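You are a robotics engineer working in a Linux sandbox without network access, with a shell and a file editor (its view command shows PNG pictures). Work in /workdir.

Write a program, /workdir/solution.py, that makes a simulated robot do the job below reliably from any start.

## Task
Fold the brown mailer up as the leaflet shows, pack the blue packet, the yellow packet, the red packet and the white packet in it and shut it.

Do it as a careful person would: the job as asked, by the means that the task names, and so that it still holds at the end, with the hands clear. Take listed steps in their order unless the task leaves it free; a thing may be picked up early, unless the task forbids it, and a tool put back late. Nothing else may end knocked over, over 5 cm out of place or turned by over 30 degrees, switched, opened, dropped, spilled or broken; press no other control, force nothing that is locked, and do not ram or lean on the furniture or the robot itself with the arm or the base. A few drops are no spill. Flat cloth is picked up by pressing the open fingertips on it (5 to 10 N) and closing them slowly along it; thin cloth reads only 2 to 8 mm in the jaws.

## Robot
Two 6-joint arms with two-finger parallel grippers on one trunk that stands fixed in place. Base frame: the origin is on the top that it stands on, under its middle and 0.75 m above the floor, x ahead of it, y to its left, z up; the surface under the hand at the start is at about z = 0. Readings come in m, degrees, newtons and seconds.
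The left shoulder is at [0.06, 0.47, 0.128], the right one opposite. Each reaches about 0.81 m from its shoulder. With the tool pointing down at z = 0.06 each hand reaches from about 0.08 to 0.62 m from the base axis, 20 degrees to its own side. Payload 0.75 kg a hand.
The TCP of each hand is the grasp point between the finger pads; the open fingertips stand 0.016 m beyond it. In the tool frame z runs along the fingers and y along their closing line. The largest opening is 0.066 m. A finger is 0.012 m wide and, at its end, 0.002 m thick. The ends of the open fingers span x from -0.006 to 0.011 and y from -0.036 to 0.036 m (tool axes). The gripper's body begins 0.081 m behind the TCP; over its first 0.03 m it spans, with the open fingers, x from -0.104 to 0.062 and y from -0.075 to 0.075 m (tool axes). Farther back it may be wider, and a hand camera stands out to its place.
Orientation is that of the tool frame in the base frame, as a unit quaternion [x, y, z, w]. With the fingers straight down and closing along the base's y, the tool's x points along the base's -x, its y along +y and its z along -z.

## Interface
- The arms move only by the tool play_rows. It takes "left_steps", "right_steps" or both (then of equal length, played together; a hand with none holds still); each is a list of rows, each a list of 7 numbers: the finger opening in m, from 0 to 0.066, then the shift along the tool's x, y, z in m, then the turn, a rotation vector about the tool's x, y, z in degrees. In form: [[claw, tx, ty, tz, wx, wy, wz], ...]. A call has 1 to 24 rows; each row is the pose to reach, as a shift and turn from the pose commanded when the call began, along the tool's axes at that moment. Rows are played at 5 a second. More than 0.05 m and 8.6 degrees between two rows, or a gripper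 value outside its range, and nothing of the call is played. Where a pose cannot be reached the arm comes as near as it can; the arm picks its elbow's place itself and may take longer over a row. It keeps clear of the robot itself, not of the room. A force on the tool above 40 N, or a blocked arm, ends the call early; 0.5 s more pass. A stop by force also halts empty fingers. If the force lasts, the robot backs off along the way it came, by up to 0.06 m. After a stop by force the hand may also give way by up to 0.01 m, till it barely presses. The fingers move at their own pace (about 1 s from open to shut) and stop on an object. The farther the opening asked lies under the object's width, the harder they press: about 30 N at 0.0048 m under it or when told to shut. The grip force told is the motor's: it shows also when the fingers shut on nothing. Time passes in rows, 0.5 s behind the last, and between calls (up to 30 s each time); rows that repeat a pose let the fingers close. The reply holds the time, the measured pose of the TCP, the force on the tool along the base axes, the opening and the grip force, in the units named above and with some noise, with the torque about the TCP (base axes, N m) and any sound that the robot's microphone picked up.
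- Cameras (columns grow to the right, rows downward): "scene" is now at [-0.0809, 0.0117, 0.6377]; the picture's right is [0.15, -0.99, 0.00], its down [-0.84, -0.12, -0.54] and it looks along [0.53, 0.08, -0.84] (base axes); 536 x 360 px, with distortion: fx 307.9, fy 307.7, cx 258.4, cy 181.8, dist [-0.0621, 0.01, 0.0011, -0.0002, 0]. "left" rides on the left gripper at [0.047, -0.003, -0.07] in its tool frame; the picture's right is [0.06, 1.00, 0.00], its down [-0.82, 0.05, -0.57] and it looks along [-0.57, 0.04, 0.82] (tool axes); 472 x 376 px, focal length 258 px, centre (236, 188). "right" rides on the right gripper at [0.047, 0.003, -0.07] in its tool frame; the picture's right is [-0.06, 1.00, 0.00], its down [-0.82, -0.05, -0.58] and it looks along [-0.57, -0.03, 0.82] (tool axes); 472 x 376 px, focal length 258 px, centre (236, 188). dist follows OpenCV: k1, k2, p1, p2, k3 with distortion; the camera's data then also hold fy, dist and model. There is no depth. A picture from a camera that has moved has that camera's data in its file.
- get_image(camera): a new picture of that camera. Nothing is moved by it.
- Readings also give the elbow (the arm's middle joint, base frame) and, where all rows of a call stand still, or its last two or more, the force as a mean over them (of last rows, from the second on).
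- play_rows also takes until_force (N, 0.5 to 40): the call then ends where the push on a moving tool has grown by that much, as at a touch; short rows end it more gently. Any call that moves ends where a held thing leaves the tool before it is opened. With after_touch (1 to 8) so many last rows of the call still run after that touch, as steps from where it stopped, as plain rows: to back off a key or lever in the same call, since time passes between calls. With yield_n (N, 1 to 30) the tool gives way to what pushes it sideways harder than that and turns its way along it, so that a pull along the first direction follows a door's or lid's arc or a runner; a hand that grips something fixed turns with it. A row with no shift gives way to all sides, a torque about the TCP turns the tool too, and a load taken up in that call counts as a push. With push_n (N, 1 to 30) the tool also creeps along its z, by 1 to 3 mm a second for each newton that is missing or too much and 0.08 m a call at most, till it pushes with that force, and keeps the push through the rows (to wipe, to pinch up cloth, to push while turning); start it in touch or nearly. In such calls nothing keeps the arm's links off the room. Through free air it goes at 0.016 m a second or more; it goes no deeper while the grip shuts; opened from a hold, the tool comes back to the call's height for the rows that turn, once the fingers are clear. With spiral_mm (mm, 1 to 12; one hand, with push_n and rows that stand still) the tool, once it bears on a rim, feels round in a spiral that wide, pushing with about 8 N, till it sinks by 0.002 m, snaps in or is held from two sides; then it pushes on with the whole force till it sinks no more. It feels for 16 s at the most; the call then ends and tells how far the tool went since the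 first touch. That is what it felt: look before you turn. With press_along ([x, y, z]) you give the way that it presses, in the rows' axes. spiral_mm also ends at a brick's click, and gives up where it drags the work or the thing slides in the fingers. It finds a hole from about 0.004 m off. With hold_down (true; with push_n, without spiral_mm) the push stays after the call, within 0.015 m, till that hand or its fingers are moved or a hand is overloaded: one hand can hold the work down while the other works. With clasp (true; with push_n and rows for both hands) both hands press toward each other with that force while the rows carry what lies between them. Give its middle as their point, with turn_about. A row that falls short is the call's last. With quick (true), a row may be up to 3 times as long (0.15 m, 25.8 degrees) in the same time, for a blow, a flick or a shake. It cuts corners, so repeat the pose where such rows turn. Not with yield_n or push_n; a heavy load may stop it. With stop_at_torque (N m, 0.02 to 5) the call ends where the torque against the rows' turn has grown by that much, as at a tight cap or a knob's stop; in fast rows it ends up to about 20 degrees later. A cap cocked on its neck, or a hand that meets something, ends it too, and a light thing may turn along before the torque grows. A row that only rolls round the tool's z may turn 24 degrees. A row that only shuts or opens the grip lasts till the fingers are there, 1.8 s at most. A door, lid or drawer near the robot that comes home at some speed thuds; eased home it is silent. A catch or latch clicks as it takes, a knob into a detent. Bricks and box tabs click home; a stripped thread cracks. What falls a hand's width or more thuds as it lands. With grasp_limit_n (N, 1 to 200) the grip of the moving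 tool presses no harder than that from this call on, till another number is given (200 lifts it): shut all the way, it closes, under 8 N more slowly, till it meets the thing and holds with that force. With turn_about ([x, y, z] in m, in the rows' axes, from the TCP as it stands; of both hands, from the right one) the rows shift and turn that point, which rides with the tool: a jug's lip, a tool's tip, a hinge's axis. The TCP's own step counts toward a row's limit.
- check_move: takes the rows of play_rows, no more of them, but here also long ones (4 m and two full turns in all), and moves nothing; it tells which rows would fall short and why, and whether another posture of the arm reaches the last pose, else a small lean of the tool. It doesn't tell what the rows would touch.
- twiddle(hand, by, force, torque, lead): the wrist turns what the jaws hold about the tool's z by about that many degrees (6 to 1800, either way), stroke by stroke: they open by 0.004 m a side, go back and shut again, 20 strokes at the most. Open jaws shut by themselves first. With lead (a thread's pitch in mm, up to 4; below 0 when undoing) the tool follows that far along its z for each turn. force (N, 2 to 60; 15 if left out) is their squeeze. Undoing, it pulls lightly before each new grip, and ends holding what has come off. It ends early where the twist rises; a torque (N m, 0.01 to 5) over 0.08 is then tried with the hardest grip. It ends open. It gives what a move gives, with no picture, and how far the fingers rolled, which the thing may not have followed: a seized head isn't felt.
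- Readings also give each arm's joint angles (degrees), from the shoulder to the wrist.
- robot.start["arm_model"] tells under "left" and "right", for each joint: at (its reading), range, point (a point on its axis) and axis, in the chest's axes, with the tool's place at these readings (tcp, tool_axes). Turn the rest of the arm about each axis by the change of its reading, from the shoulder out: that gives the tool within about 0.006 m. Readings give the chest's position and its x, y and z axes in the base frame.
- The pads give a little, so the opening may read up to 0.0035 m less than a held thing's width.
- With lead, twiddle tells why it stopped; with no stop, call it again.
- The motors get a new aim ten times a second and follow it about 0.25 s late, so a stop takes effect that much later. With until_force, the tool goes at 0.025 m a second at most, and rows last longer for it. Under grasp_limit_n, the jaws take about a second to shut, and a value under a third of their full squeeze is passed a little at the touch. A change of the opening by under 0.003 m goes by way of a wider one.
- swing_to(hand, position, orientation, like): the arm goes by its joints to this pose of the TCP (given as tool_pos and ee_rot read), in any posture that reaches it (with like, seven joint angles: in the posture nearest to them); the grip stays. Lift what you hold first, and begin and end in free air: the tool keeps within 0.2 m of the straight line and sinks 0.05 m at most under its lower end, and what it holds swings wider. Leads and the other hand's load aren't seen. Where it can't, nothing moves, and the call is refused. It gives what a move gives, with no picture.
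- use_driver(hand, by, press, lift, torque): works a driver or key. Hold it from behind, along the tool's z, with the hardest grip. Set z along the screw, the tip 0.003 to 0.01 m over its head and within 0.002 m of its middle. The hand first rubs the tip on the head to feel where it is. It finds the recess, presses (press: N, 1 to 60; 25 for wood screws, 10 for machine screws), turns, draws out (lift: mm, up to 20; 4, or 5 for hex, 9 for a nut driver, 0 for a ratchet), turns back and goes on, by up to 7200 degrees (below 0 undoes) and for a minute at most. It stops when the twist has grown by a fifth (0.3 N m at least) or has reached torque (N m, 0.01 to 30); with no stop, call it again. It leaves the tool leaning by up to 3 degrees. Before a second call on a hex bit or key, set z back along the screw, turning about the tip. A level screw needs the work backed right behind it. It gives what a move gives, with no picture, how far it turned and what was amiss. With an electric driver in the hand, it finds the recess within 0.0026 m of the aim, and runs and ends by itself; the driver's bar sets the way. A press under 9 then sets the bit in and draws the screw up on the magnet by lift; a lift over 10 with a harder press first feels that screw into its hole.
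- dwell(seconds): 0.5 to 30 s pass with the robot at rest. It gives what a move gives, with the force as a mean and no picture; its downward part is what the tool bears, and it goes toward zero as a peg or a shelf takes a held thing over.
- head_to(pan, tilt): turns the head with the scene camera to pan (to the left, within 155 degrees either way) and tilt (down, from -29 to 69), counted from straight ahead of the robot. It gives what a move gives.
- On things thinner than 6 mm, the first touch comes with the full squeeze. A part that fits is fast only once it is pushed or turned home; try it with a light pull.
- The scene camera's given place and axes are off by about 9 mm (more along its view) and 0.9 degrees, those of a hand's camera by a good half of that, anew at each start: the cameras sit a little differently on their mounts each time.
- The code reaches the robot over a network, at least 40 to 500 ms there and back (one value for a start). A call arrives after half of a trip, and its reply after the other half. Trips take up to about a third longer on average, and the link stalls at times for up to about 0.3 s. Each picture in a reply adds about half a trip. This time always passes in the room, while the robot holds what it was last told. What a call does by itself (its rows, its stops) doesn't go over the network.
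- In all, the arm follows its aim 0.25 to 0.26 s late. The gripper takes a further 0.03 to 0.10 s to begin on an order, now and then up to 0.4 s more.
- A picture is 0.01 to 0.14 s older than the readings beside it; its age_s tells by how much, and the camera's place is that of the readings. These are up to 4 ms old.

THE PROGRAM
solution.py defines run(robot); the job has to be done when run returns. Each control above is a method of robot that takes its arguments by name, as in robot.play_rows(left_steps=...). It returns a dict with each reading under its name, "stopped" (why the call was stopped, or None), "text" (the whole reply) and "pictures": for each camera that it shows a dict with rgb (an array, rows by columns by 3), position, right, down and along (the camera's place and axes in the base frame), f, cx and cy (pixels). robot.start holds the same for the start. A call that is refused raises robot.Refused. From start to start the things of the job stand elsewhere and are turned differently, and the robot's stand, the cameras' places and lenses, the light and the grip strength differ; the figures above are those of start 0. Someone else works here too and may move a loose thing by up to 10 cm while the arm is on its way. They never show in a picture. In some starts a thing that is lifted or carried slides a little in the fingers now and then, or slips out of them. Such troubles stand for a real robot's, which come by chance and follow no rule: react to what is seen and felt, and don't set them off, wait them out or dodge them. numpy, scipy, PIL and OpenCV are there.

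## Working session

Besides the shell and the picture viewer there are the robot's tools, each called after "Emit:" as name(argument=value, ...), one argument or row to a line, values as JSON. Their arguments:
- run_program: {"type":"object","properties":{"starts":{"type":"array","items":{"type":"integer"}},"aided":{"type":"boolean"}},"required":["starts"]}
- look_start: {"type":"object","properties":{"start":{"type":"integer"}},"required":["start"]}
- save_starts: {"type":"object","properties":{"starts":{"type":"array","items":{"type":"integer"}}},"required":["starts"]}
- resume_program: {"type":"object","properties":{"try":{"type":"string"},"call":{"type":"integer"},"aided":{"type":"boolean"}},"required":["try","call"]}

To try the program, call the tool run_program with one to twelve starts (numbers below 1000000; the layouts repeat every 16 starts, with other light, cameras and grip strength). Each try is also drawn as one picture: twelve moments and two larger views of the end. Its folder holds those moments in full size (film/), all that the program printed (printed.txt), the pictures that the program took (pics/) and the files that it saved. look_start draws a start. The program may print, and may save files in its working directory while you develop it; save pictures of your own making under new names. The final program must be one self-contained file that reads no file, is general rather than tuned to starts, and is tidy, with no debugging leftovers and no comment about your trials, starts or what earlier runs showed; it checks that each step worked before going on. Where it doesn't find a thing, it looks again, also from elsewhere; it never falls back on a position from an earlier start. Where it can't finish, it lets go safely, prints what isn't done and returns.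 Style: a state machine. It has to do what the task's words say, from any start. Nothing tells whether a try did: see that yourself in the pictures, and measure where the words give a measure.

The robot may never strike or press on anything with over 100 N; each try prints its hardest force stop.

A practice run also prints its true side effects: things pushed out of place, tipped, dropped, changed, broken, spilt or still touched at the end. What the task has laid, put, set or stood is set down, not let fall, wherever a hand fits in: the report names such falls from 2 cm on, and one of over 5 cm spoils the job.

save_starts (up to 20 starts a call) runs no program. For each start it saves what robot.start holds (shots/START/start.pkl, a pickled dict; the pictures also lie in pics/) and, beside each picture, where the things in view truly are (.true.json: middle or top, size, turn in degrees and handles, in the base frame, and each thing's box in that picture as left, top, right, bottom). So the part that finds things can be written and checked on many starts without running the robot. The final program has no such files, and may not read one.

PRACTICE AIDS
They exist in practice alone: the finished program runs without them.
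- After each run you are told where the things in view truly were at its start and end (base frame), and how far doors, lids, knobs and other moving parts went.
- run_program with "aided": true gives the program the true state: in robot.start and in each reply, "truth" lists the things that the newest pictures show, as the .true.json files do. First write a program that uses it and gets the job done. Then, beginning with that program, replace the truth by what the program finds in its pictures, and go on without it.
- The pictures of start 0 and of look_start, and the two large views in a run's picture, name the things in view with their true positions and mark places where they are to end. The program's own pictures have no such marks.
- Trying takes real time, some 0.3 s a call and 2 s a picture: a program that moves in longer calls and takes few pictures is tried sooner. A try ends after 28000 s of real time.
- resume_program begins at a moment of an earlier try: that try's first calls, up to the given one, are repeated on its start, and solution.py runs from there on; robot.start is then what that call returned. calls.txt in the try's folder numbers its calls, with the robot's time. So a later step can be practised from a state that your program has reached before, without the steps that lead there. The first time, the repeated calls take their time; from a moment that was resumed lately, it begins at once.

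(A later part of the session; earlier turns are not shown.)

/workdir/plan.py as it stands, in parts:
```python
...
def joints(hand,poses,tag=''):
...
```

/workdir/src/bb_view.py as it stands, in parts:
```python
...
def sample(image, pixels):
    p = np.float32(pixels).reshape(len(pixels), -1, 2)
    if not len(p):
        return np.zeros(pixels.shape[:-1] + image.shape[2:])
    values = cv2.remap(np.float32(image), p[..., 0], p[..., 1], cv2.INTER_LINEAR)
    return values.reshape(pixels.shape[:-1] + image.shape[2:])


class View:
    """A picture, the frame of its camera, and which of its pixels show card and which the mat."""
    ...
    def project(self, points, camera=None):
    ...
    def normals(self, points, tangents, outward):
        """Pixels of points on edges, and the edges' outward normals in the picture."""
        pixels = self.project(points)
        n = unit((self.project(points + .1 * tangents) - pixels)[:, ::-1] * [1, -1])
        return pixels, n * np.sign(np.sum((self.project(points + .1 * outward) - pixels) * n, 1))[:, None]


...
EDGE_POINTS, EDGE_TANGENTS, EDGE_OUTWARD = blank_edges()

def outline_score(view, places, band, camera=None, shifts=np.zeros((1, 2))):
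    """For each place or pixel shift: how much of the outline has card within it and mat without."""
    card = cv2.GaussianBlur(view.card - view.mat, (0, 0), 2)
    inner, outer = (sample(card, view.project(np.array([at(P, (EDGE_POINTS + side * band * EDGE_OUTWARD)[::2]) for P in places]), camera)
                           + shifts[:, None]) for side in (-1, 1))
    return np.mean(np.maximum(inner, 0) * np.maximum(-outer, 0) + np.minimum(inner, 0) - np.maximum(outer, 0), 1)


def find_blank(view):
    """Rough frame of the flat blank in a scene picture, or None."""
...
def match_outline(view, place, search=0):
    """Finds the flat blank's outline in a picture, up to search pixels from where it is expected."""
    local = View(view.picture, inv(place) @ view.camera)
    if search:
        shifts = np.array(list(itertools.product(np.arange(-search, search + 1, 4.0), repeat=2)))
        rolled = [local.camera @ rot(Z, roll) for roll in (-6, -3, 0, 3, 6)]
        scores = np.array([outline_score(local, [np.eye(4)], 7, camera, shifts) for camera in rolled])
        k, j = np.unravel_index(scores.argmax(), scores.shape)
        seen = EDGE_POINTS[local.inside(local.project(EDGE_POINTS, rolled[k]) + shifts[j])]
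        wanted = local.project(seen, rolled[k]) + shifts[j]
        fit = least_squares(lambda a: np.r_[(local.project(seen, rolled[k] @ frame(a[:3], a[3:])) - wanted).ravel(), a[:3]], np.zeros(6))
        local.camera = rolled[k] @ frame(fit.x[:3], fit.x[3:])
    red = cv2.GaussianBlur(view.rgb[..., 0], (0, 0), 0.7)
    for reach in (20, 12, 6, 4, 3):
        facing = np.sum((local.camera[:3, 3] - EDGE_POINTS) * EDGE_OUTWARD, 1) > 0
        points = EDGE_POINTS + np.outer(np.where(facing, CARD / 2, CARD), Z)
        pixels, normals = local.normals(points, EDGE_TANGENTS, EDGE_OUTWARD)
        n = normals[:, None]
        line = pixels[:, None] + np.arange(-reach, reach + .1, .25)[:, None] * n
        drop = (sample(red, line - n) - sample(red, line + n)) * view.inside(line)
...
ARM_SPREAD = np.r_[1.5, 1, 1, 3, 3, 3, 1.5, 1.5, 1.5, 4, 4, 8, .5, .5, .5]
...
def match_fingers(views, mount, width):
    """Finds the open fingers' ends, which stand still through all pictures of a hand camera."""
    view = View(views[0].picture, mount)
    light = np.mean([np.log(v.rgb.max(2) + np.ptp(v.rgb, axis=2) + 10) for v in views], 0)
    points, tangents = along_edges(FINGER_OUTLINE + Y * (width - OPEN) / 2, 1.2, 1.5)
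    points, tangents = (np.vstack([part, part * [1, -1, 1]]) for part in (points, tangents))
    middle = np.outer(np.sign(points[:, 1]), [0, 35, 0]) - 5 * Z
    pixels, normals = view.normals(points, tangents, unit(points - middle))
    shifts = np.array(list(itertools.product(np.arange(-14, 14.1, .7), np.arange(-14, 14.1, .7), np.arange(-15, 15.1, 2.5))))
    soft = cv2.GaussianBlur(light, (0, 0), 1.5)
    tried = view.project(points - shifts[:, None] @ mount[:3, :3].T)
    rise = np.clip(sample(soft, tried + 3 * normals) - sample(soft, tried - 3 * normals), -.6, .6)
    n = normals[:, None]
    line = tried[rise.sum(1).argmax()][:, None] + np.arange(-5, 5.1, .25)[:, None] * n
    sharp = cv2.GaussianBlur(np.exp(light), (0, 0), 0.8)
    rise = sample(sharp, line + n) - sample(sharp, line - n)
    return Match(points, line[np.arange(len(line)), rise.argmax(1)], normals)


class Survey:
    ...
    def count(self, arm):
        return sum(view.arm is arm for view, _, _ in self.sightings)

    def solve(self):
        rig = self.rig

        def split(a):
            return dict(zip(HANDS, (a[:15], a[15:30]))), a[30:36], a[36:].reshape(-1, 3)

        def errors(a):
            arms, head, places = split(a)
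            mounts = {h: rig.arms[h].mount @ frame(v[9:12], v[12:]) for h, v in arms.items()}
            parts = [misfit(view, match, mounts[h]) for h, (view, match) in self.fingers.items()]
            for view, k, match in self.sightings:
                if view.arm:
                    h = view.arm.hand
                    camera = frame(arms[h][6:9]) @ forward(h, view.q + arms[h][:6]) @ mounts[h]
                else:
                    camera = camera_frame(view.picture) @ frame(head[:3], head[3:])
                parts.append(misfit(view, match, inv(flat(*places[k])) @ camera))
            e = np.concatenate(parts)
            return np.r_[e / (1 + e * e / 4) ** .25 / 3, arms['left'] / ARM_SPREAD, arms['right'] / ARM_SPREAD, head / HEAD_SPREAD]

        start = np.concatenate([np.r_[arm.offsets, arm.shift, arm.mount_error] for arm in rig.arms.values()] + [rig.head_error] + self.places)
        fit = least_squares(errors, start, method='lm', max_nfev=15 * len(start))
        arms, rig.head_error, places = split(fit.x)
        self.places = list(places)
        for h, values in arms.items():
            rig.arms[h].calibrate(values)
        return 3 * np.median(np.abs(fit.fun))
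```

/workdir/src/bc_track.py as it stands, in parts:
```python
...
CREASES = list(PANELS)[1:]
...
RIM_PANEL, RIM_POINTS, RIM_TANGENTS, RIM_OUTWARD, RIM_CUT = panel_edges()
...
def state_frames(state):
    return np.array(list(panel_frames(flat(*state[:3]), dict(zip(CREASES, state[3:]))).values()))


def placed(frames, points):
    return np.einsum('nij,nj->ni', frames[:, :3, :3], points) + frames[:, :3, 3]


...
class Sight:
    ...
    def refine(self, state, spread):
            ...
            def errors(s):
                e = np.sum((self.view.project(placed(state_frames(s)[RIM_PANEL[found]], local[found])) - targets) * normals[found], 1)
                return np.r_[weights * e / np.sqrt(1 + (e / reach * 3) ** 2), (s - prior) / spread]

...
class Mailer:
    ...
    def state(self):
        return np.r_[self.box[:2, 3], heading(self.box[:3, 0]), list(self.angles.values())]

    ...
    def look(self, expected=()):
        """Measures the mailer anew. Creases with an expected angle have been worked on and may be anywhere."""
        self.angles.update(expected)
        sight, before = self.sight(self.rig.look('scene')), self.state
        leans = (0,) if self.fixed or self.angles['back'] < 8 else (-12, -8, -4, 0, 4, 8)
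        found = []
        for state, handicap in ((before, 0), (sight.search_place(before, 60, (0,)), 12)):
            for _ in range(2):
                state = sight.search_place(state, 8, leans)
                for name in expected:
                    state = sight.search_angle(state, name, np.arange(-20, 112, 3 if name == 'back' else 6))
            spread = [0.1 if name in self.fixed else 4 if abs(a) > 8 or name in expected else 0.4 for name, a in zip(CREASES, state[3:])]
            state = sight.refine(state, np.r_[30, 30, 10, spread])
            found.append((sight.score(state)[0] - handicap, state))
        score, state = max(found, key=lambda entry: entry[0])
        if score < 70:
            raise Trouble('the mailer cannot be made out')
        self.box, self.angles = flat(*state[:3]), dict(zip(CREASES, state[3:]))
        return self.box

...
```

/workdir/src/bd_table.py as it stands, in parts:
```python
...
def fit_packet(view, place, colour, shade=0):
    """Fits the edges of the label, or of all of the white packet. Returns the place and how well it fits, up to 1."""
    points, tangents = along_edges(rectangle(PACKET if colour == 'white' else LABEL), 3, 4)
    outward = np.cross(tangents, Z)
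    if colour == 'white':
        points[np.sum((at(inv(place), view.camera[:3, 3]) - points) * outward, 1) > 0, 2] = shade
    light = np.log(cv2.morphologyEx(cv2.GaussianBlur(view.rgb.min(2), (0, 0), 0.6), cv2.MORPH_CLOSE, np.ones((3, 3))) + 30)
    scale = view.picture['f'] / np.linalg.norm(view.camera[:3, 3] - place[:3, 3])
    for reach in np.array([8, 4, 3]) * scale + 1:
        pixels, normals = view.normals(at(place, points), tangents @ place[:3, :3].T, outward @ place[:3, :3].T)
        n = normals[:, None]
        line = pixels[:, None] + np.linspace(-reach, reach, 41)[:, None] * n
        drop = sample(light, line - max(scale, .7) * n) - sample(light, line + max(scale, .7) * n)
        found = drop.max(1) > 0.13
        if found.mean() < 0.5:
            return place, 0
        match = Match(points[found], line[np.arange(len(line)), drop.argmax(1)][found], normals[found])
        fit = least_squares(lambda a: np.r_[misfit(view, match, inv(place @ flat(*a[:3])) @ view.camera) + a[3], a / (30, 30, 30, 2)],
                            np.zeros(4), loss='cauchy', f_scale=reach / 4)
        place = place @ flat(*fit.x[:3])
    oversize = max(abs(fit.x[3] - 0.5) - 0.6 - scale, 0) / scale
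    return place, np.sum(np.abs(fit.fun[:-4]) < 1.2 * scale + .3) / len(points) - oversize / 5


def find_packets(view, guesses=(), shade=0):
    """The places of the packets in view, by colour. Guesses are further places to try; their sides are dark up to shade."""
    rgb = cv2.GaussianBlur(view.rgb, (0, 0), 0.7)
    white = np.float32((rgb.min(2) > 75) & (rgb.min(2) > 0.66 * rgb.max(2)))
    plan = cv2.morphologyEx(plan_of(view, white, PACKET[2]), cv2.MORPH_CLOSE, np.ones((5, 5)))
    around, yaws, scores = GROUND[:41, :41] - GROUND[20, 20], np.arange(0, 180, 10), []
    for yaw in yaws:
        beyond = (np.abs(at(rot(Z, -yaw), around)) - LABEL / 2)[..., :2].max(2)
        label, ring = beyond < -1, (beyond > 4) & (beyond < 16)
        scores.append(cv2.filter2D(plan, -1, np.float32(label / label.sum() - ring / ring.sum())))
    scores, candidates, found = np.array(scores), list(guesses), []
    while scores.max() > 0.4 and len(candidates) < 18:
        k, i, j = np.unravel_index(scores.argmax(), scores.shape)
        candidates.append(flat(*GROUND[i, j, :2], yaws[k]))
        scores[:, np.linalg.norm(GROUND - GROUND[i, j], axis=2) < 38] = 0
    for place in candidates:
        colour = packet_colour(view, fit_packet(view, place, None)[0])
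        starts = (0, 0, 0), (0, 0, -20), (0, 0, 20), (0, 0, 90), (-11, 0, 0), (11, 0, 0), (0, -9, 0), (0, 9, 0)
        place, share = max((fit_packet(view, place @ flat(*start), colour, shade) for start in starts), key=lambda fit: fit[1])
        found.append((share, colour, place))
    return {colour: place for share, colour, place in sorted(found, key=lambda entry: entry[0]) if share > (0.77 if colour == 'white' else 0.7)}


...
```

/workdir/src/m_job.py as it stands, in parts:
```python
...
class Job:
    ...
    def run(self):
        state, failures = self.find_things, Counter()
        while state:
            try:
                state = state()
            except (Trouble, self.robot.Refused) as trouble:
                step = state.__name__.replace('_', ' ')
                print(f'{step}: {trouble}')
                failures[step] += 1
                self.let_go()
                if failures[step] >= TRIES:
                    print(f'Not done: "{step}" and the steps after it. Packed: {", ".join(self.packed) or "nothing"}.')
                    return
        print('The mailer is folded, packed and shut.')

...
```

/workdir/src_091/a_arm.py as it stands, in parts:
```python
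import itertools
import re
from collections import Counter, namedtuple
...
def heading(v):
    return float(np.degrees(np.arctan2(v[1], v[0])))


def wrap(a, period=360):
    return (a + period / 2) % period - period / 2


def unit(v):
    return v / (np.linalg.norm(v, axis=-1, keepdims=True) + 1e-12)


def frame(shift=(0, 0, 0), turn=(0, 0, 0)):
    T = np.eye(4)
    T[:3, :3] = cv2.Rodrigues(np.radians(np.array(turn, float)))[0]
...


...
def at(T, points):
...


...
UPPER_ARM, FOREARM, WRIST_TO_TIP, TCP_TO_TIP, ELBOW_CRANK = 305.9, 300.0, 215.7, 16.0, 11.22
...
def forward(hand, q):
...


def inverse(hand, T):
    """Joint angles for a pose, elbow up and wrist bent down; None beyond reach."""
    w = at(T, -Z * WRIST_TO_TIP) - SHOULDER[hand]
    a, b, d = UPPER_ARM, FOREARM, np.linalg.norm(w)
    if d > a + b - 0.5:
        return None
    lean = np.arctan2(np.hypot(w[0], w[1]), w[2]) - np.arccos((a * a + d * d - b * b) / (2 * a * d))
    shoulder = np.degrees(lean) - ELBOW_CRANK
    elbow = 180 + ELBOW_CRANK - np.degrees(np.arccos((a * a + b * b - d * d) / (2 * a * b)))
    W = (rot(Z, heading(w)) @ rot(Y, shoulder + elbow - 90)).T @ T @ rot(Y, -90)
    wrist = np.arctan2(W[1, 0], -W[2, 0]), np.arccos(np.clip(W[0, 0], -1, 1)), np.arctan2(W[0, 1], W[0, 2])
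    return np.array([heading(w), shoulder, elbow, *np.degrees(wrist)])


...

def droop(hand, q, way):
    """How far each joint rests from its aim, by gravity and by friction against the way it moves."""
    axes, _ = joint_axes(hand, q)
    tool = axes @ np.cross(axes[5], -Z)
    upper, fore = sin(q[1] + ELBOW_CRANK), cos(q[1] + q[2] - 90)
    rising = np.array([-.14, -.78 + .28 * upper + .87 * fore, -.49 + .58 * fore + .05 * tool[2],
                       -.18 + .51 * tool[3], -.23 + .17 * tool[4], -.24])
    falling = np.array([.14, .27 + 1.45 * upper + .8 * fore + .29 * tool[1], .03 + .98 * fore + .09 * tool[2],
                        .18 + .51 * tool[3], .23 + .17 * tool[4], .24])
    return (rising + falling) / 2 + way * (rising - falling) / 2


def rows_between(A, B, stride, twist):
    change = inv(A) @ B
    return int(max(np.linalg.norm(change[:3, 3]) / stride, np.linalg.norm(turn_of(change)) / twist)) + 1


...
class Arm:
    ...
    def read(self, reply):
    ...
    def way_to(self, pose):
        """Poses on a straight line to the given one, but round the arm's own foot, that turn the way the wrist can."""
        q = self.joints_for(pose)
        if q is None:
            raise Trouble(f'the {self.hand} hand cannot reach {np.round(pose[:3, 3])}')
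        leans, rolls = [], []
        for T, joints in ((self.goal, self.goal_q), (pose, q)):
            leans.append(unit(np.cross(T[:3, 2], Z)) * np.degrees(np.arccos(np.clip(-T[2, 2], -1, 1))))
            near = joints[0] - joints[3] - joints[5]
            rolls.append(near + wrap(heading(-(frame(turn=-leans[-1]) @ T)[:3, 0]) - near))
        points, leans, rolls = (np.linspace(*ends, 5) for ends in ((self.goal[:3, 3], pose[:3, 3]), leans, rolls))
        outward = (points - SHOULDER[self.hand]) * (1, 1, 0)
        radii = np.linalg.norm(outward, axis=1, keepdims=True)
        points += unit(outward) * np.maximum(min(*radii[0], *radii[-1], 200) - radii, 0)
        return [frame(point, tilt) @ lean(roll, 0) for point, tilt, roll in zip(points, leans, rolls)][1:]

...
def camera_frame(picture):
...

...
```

```bash
cd /workdir; cat ed.py; cp -r src src_094; python3 - <<'E'
import re
def sub(f,old,new):
    p='src/'+f; s=open(p).read(); assert s.count(old)==1,(f,old,s.count(old)); open(p,'w').write(s.replace(old,new))
sub('a_arm.py','import itertools\n','''"""Folds the brown mailer as its leaflet shows, packs the four packets in it and shuts it.

The arms and cameras are first calibrated on the flat blank. From then on a jointed model of the mailer is fitted to the
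pictures, and every move is laid out in that model's frame. The state machine, class Job, is at the end of the file.
"""

import itertools
''')
sub('a_arm.py','''    lean = np.arctan2(np.hypot(w[0], w[1]), w[2]) - np.arccos((a * a + d * d - b * b) / (2 * a * d))
    shoulder = np.degrees(lean) - ELBOW_CRANK''','''    slope = np.arctan2(np.hypot(w[0], w[1]), w[2]) - np.arccos((a * a + d * d - b * b) / (2 * a * d))
    shoulder = np.degrees(slope) - ELBOW_CRANK''')
s=open('src/a_arm.py').read()
a=s.index('def droop'); b=s.index('def rows_between')
s=s[:a]+re.sub(r'\btool\b','load',s[a:b])+s[b:]
open('src/a_arm.py','w').write(s)
sub('a_arm.py','''            near = joints[0] - joints[3] - joints[5]
            rolls.append(near + wrap(heading(-(frame(turn=-leans[-1]) @ T)[:3, 0]) - near))''','''            rough = joints[0] - joints[3] - joints[5]
            rolls.append(rough + wrap(heading(-(frame(turn=-leans[-1]) @ T)[:3, 0]) - rough))''')
sub('bb_view.py','    pixels, normals = view.normals(points, tangents, unit(points - middle))','    _, normals = view.normals(points, tangents, unit(points - middle))')
sub('bb_view.py','''    inner, outer = (sample(card, view.project(np.array([at(P, (EDGE_POINTS + side * band * EDGE_OUTWARD)[::2]) for P in places]), camera)
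                           + shifts[:, None]) for side in (-1, 1))''','''    inner, outer = (sample(card, view.project((EDGE_POINTS + band * EDGE_OUTWARD)[::2], camera) + shifts[:, None])
                    for band in (-7, 7))''')
sub('bb_view.py','''def outline_score(view, places, band, camera=None, shifts=np.zeros((1, 2))):
    """For each place or pixel shift:''','''def outline_score(view, camera, shifts):
    """For each pixel shift:''')
sub('bb_view.py','outline_score(local, [np.eye(4)], 7, camera, shifts)','outline_score(local, camera, shifts)')
sub('bb_view.py','''.ravel(), a[:3]], np.zeros(6))''','''.ravel(), a[:3]],
                            np.zeros(6))''')
sub('bb_view.py','''            return np.r_[e / (1 + e * e / 4) ** .25 / 3, arms['left'] / ARM_SPREAD,''','''            return np.r_[e / (1 + e * e / 4) ** .25 / 3,
                         arms['left'] / ARM_SPREAD,''')
sub('bb_view.py',''' for arm in rig.arms.values()] + [rig.head_error] + self.places)''',''' for arm in rig.arms.values()]
                               + [rig.head_error] + self.places)''')
sub('bc_track.py','''                e = np.sum((self.view.project(placed(state_frames(s)[RIM_PANEL[found]], local[found])) - targets) * normals[found], 1)''',
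'''                points = placed(state_frames(s)[RIM_PANEL[found]], local[found])
                e = np.sum((self.view.project(points) - targets) * normals[found], 1)''')
sub('bc_track.py',''' else 0.4 for name, a in zip(CREASES, state[3:])]''',''' else 0.4
                      for name, a in zip(CREASES, state[3:])]''')
sub('bd_table.py',''' key=lambda entry: entry[0]) if share >''',''' key=lambda entry: entry[0])
            if share >''')
sub('bd_table.py',''' @ view.camera) + a[3], a / (30, 30, 30, 2)],
                            np.zeros(4),''',''' @ view.camera) + a[3],
                                            a / (30, 30, 30, 2)], np.zeros(4),''')
sub('m_job.py','''            except (Trouble, self.robot.Refused) as trouble:''','''            except (Trouble, self.robot.Refused, ValueError) as trouble:  # ValueError: a fit had nothing to go by''')
E
export LC_ALL=C; cat src/[a-x]*.py > solution.py; python3 -m py_compile solution.py; python3 unused.py; grep -n outline_score solution.py; awk 'length>132{print FILENAME": "FNR": "length}' solution.py; diff solution_094.py solution.py | grep -c '^>'
python3 - <<'E'
import pickle,glob,numpy as np,importlib.util
def load(p):
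    s=importlib.util.spec_from_file_location('m',p); m=importlib.util.module_from_spec(s); s.loader.exec_module(m); return m
A,B=load('solution_094.py'),load('solution.py')
n=0
for f in sorted(glob.glob('shots/*/start.pkl'))[:6]:
    st=pickle.load(open(f,'rb')); p=dict(st['pictures']['scene'],name='scene',gain=np.ones(3)); r=[]
    for m in (A,B):
        v=m.View(p,m.camera_frame(p)); pl=m.find_blank(v)
        r.append(None if pl is None else m.match_outline(v,pl,20))
    print(f, None if r[0] is None else (len(r[0].pixels), np.abs(r[0].pixels-r[1].pixels).max()), r[1] is None)
q=np.array([10,20,100,5,70,15.]); print(np.abs(A.droop('left',q,1)-B.droop('left',q,1)).max(), np.abs(B.inverse('left',B.forward('left',q))-q).max())
E
```

```text
# from ed import *; sub(file, old, new)
def sub(f,a,b,n=1):
    import glob; p=glob.glob('/workdir/src/'+f+'*.py')[0]; s=open(p).read(); assert a in s,(f,a[:60]); assert n!=1 or s.count(a)==1,('many',a[:60]); open(p,'w').write(s.replace(a,b))
def cut(f,a,b,new):
    import glob; p=glob.glob('/workdir/src/'+f+'*.py')[0]; s=open(p).read(); i=s.index(a); j=s.index(b,i) if b else len(s); open(p,'w').write(s[:i]+new+s[j:])
once: []
457:def outline_score(view, camera, shifts):
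490:        scores = np.array([outline_score(local, camera, shifts) for camera in rolled])
solution.py: 1254: 134
solution.py: 1316: 135
solution.py: 1440: 133
36
shots/0/start.pkl (270, np.float64(0.0)) False
shots/1/start.pkl (220, np.float64(0.0)) False
shots/10/start.pkl (207, np.float64(0.0)) False
shots/11/start.pkl (259, np.float64(0.0)) False
shots/112/start.pkl (260, np.float64(0.0)) False
shots/12/start.pkl (263, np.float64(0.0)) False
0.0 2.842170943040401e-14
```

Emit:
run_program(
  starts=[4004,4021,4038,4055,5012,5029,5046,5063,6008,6026,6044,6063],
)

```text
start 4004: the program ran to its end; ended at 1303 s after 526 calls; force stops 0; side effects: none; picture: runs/095_start4004/film.png
truly, at the start (base frame, m): brown mailer middle [0.233, 0.37, 0.002], turned -91.0 degrees; blue packet middle [0.597, 0.291, 0.008], turned -121.0 degrees; brown mailer inside top [0.237, 0.37, 0.003], turned -91.0 degrees; yellow packet middle [0.302, 0.02, 0.008], turned -47.0 degrees; red packet middle [0.363, 0.104, 0.008], turned 11.0 degrees; white packet middle [0.157, 0.046, 0.008], turned -5.0 degrees; leaflet middle [0.494, -0.51, 0.133], turned -90.0 degrees; large grey hook middle [0.301, -0.326, 0.005], turned -10.0 degrees; brown mailer left lid wing middle [0.432, 0.486, 0.002], turned to 0.0 degrees (shut 90.0, open 0.0); white hanger frame middle [0.157, -0.51, 0.01], turned -90.0 degrees; brown mailer back wall middle [0.331, 0.368, 0.002], turned to -0.0 degrees (shut 90.0, open 0.0); brown mailer left back ear middle [0.333, 0.503, 0.002], turned to 0.0 degrees (shut 90.0, open 0.0); brown mailer lid middle [0.428, 0.366, 0.002], turned to 0.0 degrees (shut 90.0, open 0.0); white neck cover middle [0.275, -0.21, 0.007], turned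 -78.0 degrees; brown mailer tuck flap middle [0.52, 0.363, 0.002], turned to -0.0 degrees (shut 90.0, open 0.0); brown mailer left outer wall middle [0.237, 0.51, 0.002], turned to 0.0 degrees (shut 90.0, open 0.0)
truly, at the end (base frame, m): white neck cover middle [0.275, -0.21, 0.007], turned -78.0 degrees; wide steel spring middle [0.2, -0.185, 0.01], turned -70.0 degrees; large grey hook middle [0.301, -0.326, 0.005], turned -10.0 degrees; black grip pad middle [0.195, -0.255, 0.004], turned -105.0 degrees; brown mailer right wall top middle [0.23, -0.022, 0.064], turned to 92.5 degrees (shut 90.0, open 0.0); blue hanger jaw middle [0.074, -0.243, 0.012], turned -96.0 degrees; white hanger lever middle [0.094, -0.166, 0.004], turned -85.0 degrees; brown mailer left wall top middle [0.243, 0.188, 0.065], turned to 89.3 degrees (shut 90.0, open 0.0); brown mailer right outer wall middle [0.23, -0.025, 0.033], turned to 89.6 degrees (shut 90.0, open 0.0); brown mailer right lid wing middle [0.23, -0.014, 0.039], turned to 89.6 degrees (shut 90.0, open 0.0); brown mailer right inner wall middle [0.23, -0.018, 0.033], turned to 86.8 degrees (shut 90.0, open 0.0); brown mailer left outer wall middle [0.243, 0.191, 0.033], turned to 89.6 degrees (shut 90.0, open 0.0); brown mailer left inner wall middle [0.242, 0.184, 0.034], turned to 90.1 degrees (shut 90.0, open 0.0); brown mailer left lid wing middle [0.242, 0.18, 0.039], turned to 90.8 degrees (shut 90.0, open 0.0); teal dryer arm middle [0.475, 0.598, 0.008], turned -173.0 degrees; grey end stop middle [0.02, -0.34, 0.007], turned -100.0 degrees
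truly, parts that move: brown mailer left lid wing turns from 90 (shut) to 0 (open) degrees: 0 at the start, -1.4 to 172 on the way, 90.8 at the end; brown mailer back wall turns from 90 (shut) to 0 (open) degrees: -0 at the start, -0.1 to 140.5 on the way, 91.2 at the end; brown mailer left back ear turns from 90 (shut) to 0 (open) degrees: 0 at the start, -1.1 to 170.2 on the way, 89.6 at the end; brown mailer lid turns from 90 (shut) to 0 (open) degrees: 0 at the start, -2.1 to 90.8 on the way, 90.8 at the end; brown mailer tuck flap turns from 90 (shut) to 0 (open) degrees: -0 at the start, -1.8 to 116.4 on the way, 88.7 at the end; brown mailer left outer wall turns from 90 (shut) to 0 (open) degrees: 0 at the start, 0 to 90.4 on the way, 89.6 at the end; brown mailer left wall top turns from 90 (shut) to 0 (open) degrees: 0 at the start, 0 to 97.2 on the way, 89.3 at the end; brown mailer left inner wall turns from 90 (shut) to 0 (open) degrees: 0 at the start, 0 to 110.3 on the way, 90.1 at the end
The mailer is folded, packed and shut.

start 4021: the program ran to its end; ended at 1415 s after 547 calls; force stops 1, the hardest at 44 N; side effects: none; picture: runs/095_start4021/film.png
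truly, at the start (base frame, m): brown mailer middle [0.136, 0.254, 0.002], turned -104.0 degrees; blue packet middle [0.362, 0.079, 0.01], turned 127.0 degrees; brown mailer inside top [0.14, 0.253, 0.003], turned -104.0 degrees; yellow packet middle [0.226, -0.07, 0.008], turned -86.0 degrees; red packet middle [0.554, 0.227, 0.008], turned -3.0 degrees; white packet middle [0.342, -0.06, 0.008], turned 111.0 degrees; brown mailer right lid wing middle [0.299, 0.091, 0.002], turned to -0.0 degrees (shut 90.0, open 0.0); brown mailer right back ear middle [0.199, 0.1, 0.002], turned to 0.0 degrees (shut 90.0, open 0.0); leaflet middle [0.541, -0.101, 0.133], turned -92.0 degrees; brown mailer right inner wall middle [0.087, 0.051, 0.002], turned to 0.0 degrees (shut 90.0, open 0.0); brown mailer right wall top middle [0.095, 0.084, 0.002], turned to 0.0 degrees (shut 90.0, open 0.0); brown mailer lid middle [0.325, 0.208, 0.002], turned to -0.0 degrees (shut 90.0, open 0.0); brown mailer right outer wall middle [0.104, 0.118, 0.002], turned to 0.0 degrees (shut 90.0, open 0.0); brown mailer tuck flap middle [0.416, 0.186, 0.002], turned to 0.0 degrees (shut 90.0, open 0.0); wide steel spring middle [0.2, -0.235, 0.01], turned -70.0 degrees; brown mailer back wall middle [0.232, 0.231, 0.002], turned to -0.0 degrees (shut 90.0, open 0.0)
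truly, at the end (base frame, m): white neck cover middle [0.275, -0.26, 0.007], turned -78.0 degrees; wide steel spring middle [0.2, -0.235, 0.01], turned -70.0 degrees; black grip pad middle [0.195, -0.305, 0.004], turned -105.0 degrees; large grey hook middle [0.301, -0.376, 0.005], turned -10.0 degrees; brown mailer right wall top middle [0.232, -0.024, 0.064], turned to 93.6 degrees (shut 90.0, open 0.0); white hanger lever middle [0.094, -0.216, 0.004], turned -85.0 degrees; brown mailer left wall top middle [0.244, 0.186, 0.065], turned to 89.8 degrees (shut 90.0, open 0.0); blue hanger jaw middle [0.074, -0.293, 0.012], turned -96.0 degrees; brown mailer right outer wall middle [0.232, -0.028, 0.033], turned to 89.6 degrees (shut 90.0, open 0.0); teal dryer arm middle [0.475, 0.548, 0.008], turned -173.0 degrees; brown mailer right inner wall middle [0.232, -0.021, 0.033], turned to 85.8 degrees (shut 90.0, open 0.0); brown mailer right lid wing middle [0.232, -0.016, 0.039], turned to 90.0 degrees (shut 90.0, open 0.0); brown mailer left outer wall middle [0.244, 0.189, 0.033], turned to 89.6 degrees (shut 90.0, open 0.0); brown mailer left inner wall middle [0.244, 0.182, 0.034], turned to 89.5 degrees (shut 90.0, open 0.0); brown mailer left lid wing middle [0.243, 0.177, 0.039], turned to 90.5 degrees (shut 90.0, open 0.0); leaflet middle [0.541, -0.101, 0.133], turned -92.0 degrees
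truly, parts that move: brown mailer right lid wing turns from 90 (shut) to 0 (open) degrees: -0 at the start, -0 to 172 on the way, 90 at the end; brown mailer right back ear turns from 90 (shut) to 0 (open) degrees: 0 at the start, -33 to 165.1 on the way, 89.6 at the end; brown mailer right inner wall turns from 90 (shut) to 0 (open) degrees: 0 at the start, 0 to 110 on the way, 85.8 at the end; brown mailer right wall top turns from 90 (shut) to 0 (open) degrees: 0 at the start, 0 to 96 on the way, 93.6 at the end; brown mailer lid turns from 90 (shut) to 0 (open) degrees: -0 at the start, -2.4 to 90.8 on the way, 90.8 at the end; brown mailer right outer wall turns from 90 (shut) to 0 (open) degrees: 0 at the start, 0 to 90.4 on the way, 89.6 at the end; brown mailer tuck flap turns from 90 (shut) to 0 (open) degrees: 0 at the start, -1.9 to 117.1 on the way, 88.7 at the end; brown mailer back wall turns from 90 (shut) to 0 (open) degrees: -0 at the start, -0.6 to 140.6 on the way, 91.2 at the end
pack: stopped in row 1 (left hand): the force on the tool passed its limit at 44 N (the readings are from after the stop); the commanded pose is now the measured one
The mailer is folded, packed and shut.

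start 4038: the program ran to its end; ended at 1426 s after 551 calls; force stops 0; side effects: none; picture: runs/095_start4038/film.png
truly, at the start (base frame, m): brown mailer middle [0.096, 0.266, 0.002], turned -92.0 degrees; blue packet middle [0.499, 0.289, 0.008], turned 32.0 degrees; brown mailer inside top [0.1, 0.266, 0.003], turned -92.0 degrees; yellow packet middle [0.257, 0.033, 0.008], turned -13.0 degrees; red packet middle [0.455, 0.384, 0.008], turned -107.0 degrees; white packet middle [0.227, -0.085, 0.008], turned -3.0 degrees; leaflet middle [0.494, -0.56, 0.133], turned -90.0 degrees; large grey hook middle [0.301, -0.376, 0.005], turned -10.0 degrees; brown mailer left lid wing middle [0.297, 0.379, 0.002], turned to 0.0 degrees (shut 90.0, open 0.0); teal dryer arm middle [0.475, 0.548, 0.008], turned -173.0 degrees; brown mailer left back ear middle [0.198, 0.397, 0.002], turned to 0.0 degrees (shut 90.0, open 0.0); white neck cover middle [0.275, -0.26, 0.007], turned -78.0 degrees; black grip pad middle [0.195, -0.305, 0.004], turned -105.0 degrees; white hanger frame middle [0.157, -0.56, 0.01], turned -90.0 degrees; brown mailer lid middle [0.29, 0.258, 0.002], turned to -0.0 degrees (shut 90.0, open 0.0); brown mailer tuck flap middle [0.383, 0.254, 0.002], turned to -0.0 degrees (shut 90.0, open 0.0)
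truly, at the end (base frame, m): white neck cover middle [0.275, -0.26, 0.007], turned -78.0 degrees; wide steel spring middle [0.2, -0.235, 0.01], turned -70.0 degrees; black grip pad middle [0.195, -0.305, 0.004], turned -105.0 degrees; large grey hook middle [0.301, -0.376, 0.005], turned -10.0 degrees; brown mailer right wall top middle [0.224, -0.026, 0.065], turned to 86.4 degrees (shut 90.0, open 0.0); white hanger lever middle [0.094, -0.216, 0.004], turned -85.0 degrees; blue hanger jaw middle [0.074, -0.293, 0.012], turned -96.0 degrees; brown mailer left wall top middle [0.226, 0.184, 0.065], turned to 90.7 degrees (shut 90.0, open 0.0); brown mailer right outer wall middle [0.223, -0.029, 0.033], turned to 89.6 degrees (shut 90.0, open 0.0); brown mailer right inner wall middle [0.224, -0.022, 0.034], turned to 93.0 degrees (shut 90.0, open 0.0); brown mailer right lid wing middle [0.223, -0.018, 0.039], turned to 90.4 degrees (shut 90.0, open 0.0); teal dryer arm middle [0.475, 0.548, 0.008], turned -173.0 degrees; brown mailer left outer wall middle [0.226, 0.188, 0.033], turned to 89.6 degrees (shut 90.0, open 0.0); brown mailer left inner wall middle [0.226, 0.181, 0.033], turned to 88.6 degrees (shut 90.0, open 0.0); brown mailer left lid wing middle [0.225, 0.175, 0.039], turned to 92.7 degrees (shut 90.0, open 0.0); leaflet middle [0.5, -0.044, 0.133], turned -88.0 degrees
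truly, parts that move: brown mailer left lid wing turns from 90 (shut) to 0 (open) degrees: 0 at the start, 0 to 172 on the way, 92.7 at the end; brown mailer left back ear turns from 90 (shut) to 0 (open) degrees: 0 at the start, -1.2 to 170.1 on the way, 89.6 at the end; brown mailer lid turns from 90 (shut) to 0 (open) degrees: -0 at the start, -2.1 to 90.8 on the way, 90.8 at the end; brown mailer tuck flap turns from 90 (shut) to 0 (open) degrees: -0 at the start, -1.8 to 116.7 on the way, 88.7 at the end; brown mailer left outer wall turns from 90 (shut) to 0 (open) degrees: 0 at the start, 0 to 90.4 on the way, 89.6 at the end; brown mailer back wall turns from 90 (shut) to 0 (open) degrees: -0 at the start, -0.6 to 140.1 on the way, 91.2 at the end; brown mailer right lid wing turns from 90 (shut) to 0 (open) degrees: 0 at the start, 0 to 172 on the way, 90.4 at the end; brown mailer right back ear turns from 90 (shut) to 0 (open) degrees: 0 at the start, -33.8 to 165.2 on the way, 89.6 at the end
raise back wall: the blank slipped out of the fingers
The mailer is folded, packed and shut.

start 4055: the program ran to its end; ended at 1342 s after 539 calls; force stops 0; side effects: none; picture: runs/095_start4055/film.png
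truly, at the start (base frame, m): brown mailer middle [0.171, 0.279, 0.002], turned -70.0 degrees; blue packet middle [0.4, 0.167, 0.008], turned -12.0 degrees; brown mailer inside top [0.175, 0.28, 0.003], turned -70.0 degrees; yellow packet middle [0.346, -0.116, 0.008], turned 27.0 degrees; red packet middle [0.531, 0.369, 0.008], turned -48.0 degrees; white packet middle [0.111, -0.073, 0.008], turned 41.0 degrees; brown mailer right inner wall middle [0.242, 0.082, 0.002], turned to 0.0 degrees (shut 90.0, open 0.0); brown mailer right wall top middle [0.23, 0.114, 0.002], turned to 0.0 degrees (shut 90.0, open 0.0); brown mailer right outer wall middle [0.218, 0.147, 0.002], turned to 0.0 degrees (shut 90.0, open 0.0); brown mailer right back ear middle [0.308, 0.184, 0.002], turned to 0.0 degrees (shut 90.0, open 0.0); brown mailer right front ear middle [0.126, 0.119, 0.002], turned to -0.0 degrees (shut 90.0, open 0.0); leaflet middle [0.543, -0.112, 0.133], turned -88.0 degrees; brown mailer right lid wing middle [0.397, 0.231, 0.002], turned to 0.0 degrees (shut 90.0, open 0.0); brown mailer back wall middle [0.264, 0.312, 0.002], turned to -0.0 degrees (shut 90.0, open 0.0); wide steel spring middle [0.2, -0.235, 0.01], turned -70.0 degrees; brown mailer left back ear middle [0.217, 0.438, 0.002], turned to 0.0 degrees (shut 90.0, open 0.0)
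truly, at the end (base frame, m): white neck cover middle [0.275, -0.26, 0.007], turned -78.0 degrees; wide steel spring middle [0.2, -0.235, 0.01], turned -70.0 degrees; black grip pad middle [0.195, -0.305, 0.004], turned -105.0 degrees; large grey hook middle [0.301, -0.376, 0.005], turned -10.0 degrees; brown mailer right wall top middle [0.239, -0.021, 0.064], turned to 92.4 degrees (shut 90.0, open 0.0); white hanger lever middle [0.094, -0.216, 0.004], turned -85.0 degrees; brown mailer left wall top middle [0.253, 0.189, 0.065], turned to 90.2 degrees (shut 90.0, open 0.0); teal dryer arm middle [0.475, 0.548, 0.008], turned -173.0 degrees; blue hanger jaw middle [0.074, -0.293, 0.012], turned -96.0 degrees; brown mailer right outer wall middle [0.238, -0.024, 0.033], turned to 89.6 degrees (shut 90.0, open 0.0); brown mailer right inner wall middle [0.239, -0.017, 0.033], turned to 87.0 degrees (shut 90.0, open 0.0); brown mailer left outer wall middle [0.253, 0.192, 0.033], turned to 89.6 degrees (shut 90.0, open 0.0); brown mailer left inner wall middle [0.253, 0.185, 0.033], turned to 89.2 degrees (shut 90.0, open 0.0); brown mailer left lid wing middle [0.252, 0.181, 0.039], turned to 90.2 degrees (shut 90.0, open 0.0); leaflet middle [0.543, -0.112, 0.133], turned -88.0 degrees; brown mailer lid middle [0.246, 0.084, 0.062], turned to 90.8 degrees (shut 90.0, open 0.0)
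truly, parts that move: brown mailer right inner wall turns from 90 (shut) to 0 (open) degrees: 0 at the start, 0 to 110.1 on the way, 87 at the end; brown mailer right wall top turns from 90 (shut) to 0 (open) degrees: 0 at the start, 0 to 95.7 on the way, 92.4 at the end; brown mailer right outer wall turns from 90 (shut) to 0 (open) degrees: 0 at the start, 0 to 90.4 on the way, 89.6 at the end; brown mailer right back ear turns from 90 (shut) to 0 (open) degrees: 0 at the start, -32.7 to 164.4 on the way, 89.6 at the end; brown mailer right front ear turns from 90 (shut) to 0 (open) degrees: -0 at the start, -35.2 to 170.8 on the way, 89.6 at the end; brown mailer right lid wing turns from 90 (shut) to 0 (open) degrees: 0 at the start, 0 to 172 on the way, 90 at the end; brown mailer back wall turns from 90 (shut) to 0 (open) degrees: -0 at the start, -0.5 to 140.7 on the way, 91.2 at the end; brown mailer left back ear turns from 90 (shut) to 0 (open) degrees: 0 at the start, -1.1 to 170.6 on the way, 89.6 at the end
The mailer is folded, packed and shut.

start 5012: the program ran to its end; ended at 1717 s after 616 calls; force stops 0; side effects: none; picture: runs/095_start5012/film.png
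truly, at the start (base frame, m): brown mailer middle [0.233, 0.37, 0.002], turned -91.0 degrees; blue packet middle [0.597, 0.291, 0.008], turned -121.0 degrees; brown mailer inside top [0.237, 0.37, 0.003], turned -91.0 degrees; yellow packet middle [0.302, 0.02, 0.008], turned -47.0 degrees; red packet middle [0.363, 0.104, 0.008], turned 11.0 degrees; white packet middle [0.157, 0.046, 0.008], turned -5.0 degrees; leaflet middle [0.494, -0.51, 0.133], turned -90.0 degrees; large grey hook middle [0.301, -0.326, 0.005], turned -10.0 degrees; brown mailer back wall middle [0.331, 0.368, 0.002], turned to -0.0 degrees (shut 90.0, open 0.0); brown mailer left back ear middle [0.333, 0.503, 0.002], turned to 0.0 degrees (shut 90.0, open 0.0); brown mailer lid middle [0.428, 0.366, 0.002], turned to 0.0 degrees (shut 90.0, open 0.0); brown mailer left lid wing middle [0.432, 0.486, 0.002], turned to 0.0 degrees (shut 90.0, open 0.0); brown mailer left outer wall middle [0.237, 0.51, 0.002], turned to 0.0 degrees (shut 90.0, open 0.0); brown mailer left wall top middle [0.238, 0.545, 0.002], turned to 0.0 degrees (shut 90.0, open 0.0); white neck cover middle [0.275, -0.21, 0.007], turned -78.0 degrees; brown mailer right back ear middle [0.327, 0.233, 0.002], turned to 0.0 degrees (shut 90.0, open 0.0)
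truly, at the end (base frame, m): white neck cover middle [0.275, -0.21, 0.007], turned -78.0 degrees; wide steel spring middle [0.2, -0.185, 0.01], turned -70.0 degrees; large grey hook middle [0.301, -0.326, 0.005], turned -10.0 degrees; black grip pad middle [0.195, -0.255, 0.004], turned -105.0 degrees; brown mailer right lid wing middle [0.204, -0.039, 0.075], turned to -25.7 degrees (shut 90.0, open 0.0); blue hanger jaw middle [0.074, -0.243, 0.012], turned -96.0 degrees; white hanger lever middle [0.094, -0.166, 0.004], turned -85.0 degrees; brown mailer right outer wall middle [0.206, -0.029, 0.033], turned to 89.5 degrees (shut 90.0, open 0.0); brown mailer left wall top middle [0.233, 0.183, 0.065], turned to 88.8 degrees (shut 90.0, open 0.0); brown mailer left outer wall middle [0.233, 0.186, 0.033], turned to 89.6 degrees (shut 90.0, open 0.0); brown mailer left lid wing middle [0.231, 0.174, 0.041], turned to 90.6 degrees (shut 90.0, open 0.0); brown mailer left inner wall middle [0.232, 0.179, 0.034], turned to 90.5 degrees (shut 90.0, open 0.0); teal dryer arm middle [0.475, 0.598, 0.008], turned -173.0 degrees; grey end stop middle [0.02, -0.34, 0.007], turned -100.0 degrees; leaflet middle [0.541, -0.046, 0.133], turned -91.0 degrees; white hanger frame middle [0.157, -0.51, 0.01], turned -90.0 degrees
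truly, parts that move: brown mailer back wall turns from 90 (shut) to 0 (open) degrees: -0 at the start, -0.6 to 140.6 on the way, 90.8 at the end; brown mailer left back ear turns from 90 (shut) to 0 (open) degrees: 0 at the start, -1.1 to 171.2 on the way, 89.6 at the end; brown mailer lid turns from 90 (shut) to 0 (open) degrees: 0 at the start, -2 to 89.2 on the way, 89.2 at the end; brown mailer left lid wing turns from 90 (shut) to 0 (open) degrees: 0 at the start, 0 to 172 on the way, 90.6 at the end; brown mailer left outer wall turns from 90 (shut) to 0 (open) degrees: 0 at the start, 0 to 90.4 on the way, 89.6 at the end; brown mailer left wall top turns from 90 (shut) to 0 (open) degrees: 0 at the start, 0 to 97.6 on the way, 88.8 at the end; brown mailer right back ear turns from 90 (shut) to 0 (open) degrees: 0 at the start, -34.2 to 166.9 on the way, 89.6 at the end; brown mailer left inner wall turns from 90 (shut) to 0 (open) degrees: 0 at the start, 0 to 110.3 on the way, 90.5 at the end
shut lid: the lid does not stay shut
shut lid: the lid does not stay shut
shut lid: the lid does not stay shut
shut lid: the lid does not stay shut
shut lid: the lid does not stay shut
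shut lid: the lid does not stay shut
Not done: "shut lid" and the steps after it. Packed: blue, yellow, red, white.

start 5029: the program ran to its end; ended at 1416 s after 550 calls; force stops 1, the hardest at 42 N; side effects: none; picture: runs/095_start5029/film.png
truly, at the start (base frame, m): brown mailer middle [0.136, 0.254, 0.002], turned -104.0 degrees; blue packet middle [0.362, 0.079, 0.01], turned 127.0 degrees; brown mailer inside top [0.14, 0.253, 0.003], turned -104.0 degrees; yellow packet middle [0.226, -0.07, 0.008], turned -86.0 degrees; red packet middle [0.554, 0.227, 0.008], turned -3.0 degrees; white packet middle [0.342, -0.06, 0.008], turned 111.0 degrees; leaflet middle [0.494, -0.56, 0.133], turned -90.0 degrees; large grey hook middle [0.301, -0.376, 0.005], turned -10.0 degrees; brown mailer left lid wing middle [0.355, 0.325, 0.002], turned to 0.0 degrees (shut 90.0, open 0.0); brown mailer left back ear middle [0.262, 0.362, 0.002], turned to 0.0 degrees (shut 90.0, open 0.0); brown mailer lid middle [0.325, 0.208, 0.002], turned to -0.0 degrees (shut 90.0, open 0.0); brown mailer back wall middle [0.232, 0.231, 0.002], turned to -0.0 degrees (shut 90.0, open 0.0); brown mailer tuck flap middle [0.416, 0.187, 0.002], turned to 0.0 degrees (shut 90.0, open 0.0); brown mailer left outer wall middle [0.169, 0.39, 0.002], turned to -0.0 degrees (shut 90.0, open 0.0); brown mailer left wall top middle [0.178, 0.424, 0.002], turned to 0.0 degrees (shut 90.0, open 0.0); white neck cover middle [0.275, -0.26, 0.007], turned -78.0 degrees
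truly, at the end (base frame, m): white neck cover middle [0.275, -0.26, 0.007], turned -78.0 degrees; wide steel spring middle [0.2, -0.235, 0.01], turned -70.0 degrees; black grip pad middle [0.195, -0.305, 0.004], turned -105.0 degrees; large grey hook middle [0.301, -0.376, 0.005], turned -10.0 degrees; brown mailer right wall top middle [0.228, -0.027, 0.065], turned to 86.3 degrees (shut 90.0, open 0.0); white hanger lever middle [0.094, -0.216, 0.004], turned -85.0 degrees; blue hanger jaw middle [0.074, -0.293, 0.012], turned -96.0 degrees; brown mailer right outer wall middle [0.228, -0.03, 0.033], turned to 89.6 degrees (shut 90.0, open 0.0); brown mailer left wall top middle [0.238, 0.183, 0.065], turned to 90.2 degrees (shut 90.0, open 0.0); brown mailer right inner wall middle [0.228, -0.023, 0.034], turned to 93.0 degrees (shut 90.0, open 0.0); brown mailer right lid wing middle [0.228, -0.017, 0.039], turned to 92.9 degrees (shut 90.0, open 0.0); teal dryer arm middle [0.475, 0.548, 0.008], turned -173.0 degrees; brown mailer left outer wall middle [0.238, 0.187, 0.033], turned to 89.6 degrees (shut 90.0, open 0.0); brown mailer left inner wall middle [0.238, 0.18, 0.033], turned to 89.1 degrees (shut 90.0, open 0.0); brown mailer left lid wing middle [0.237, 0.174, 0.039], turned to 91.8 degrees (shut 90.0, open 0.0); leaflet middle [0.541, -0.101, 0.133], turned -92.0 degrees
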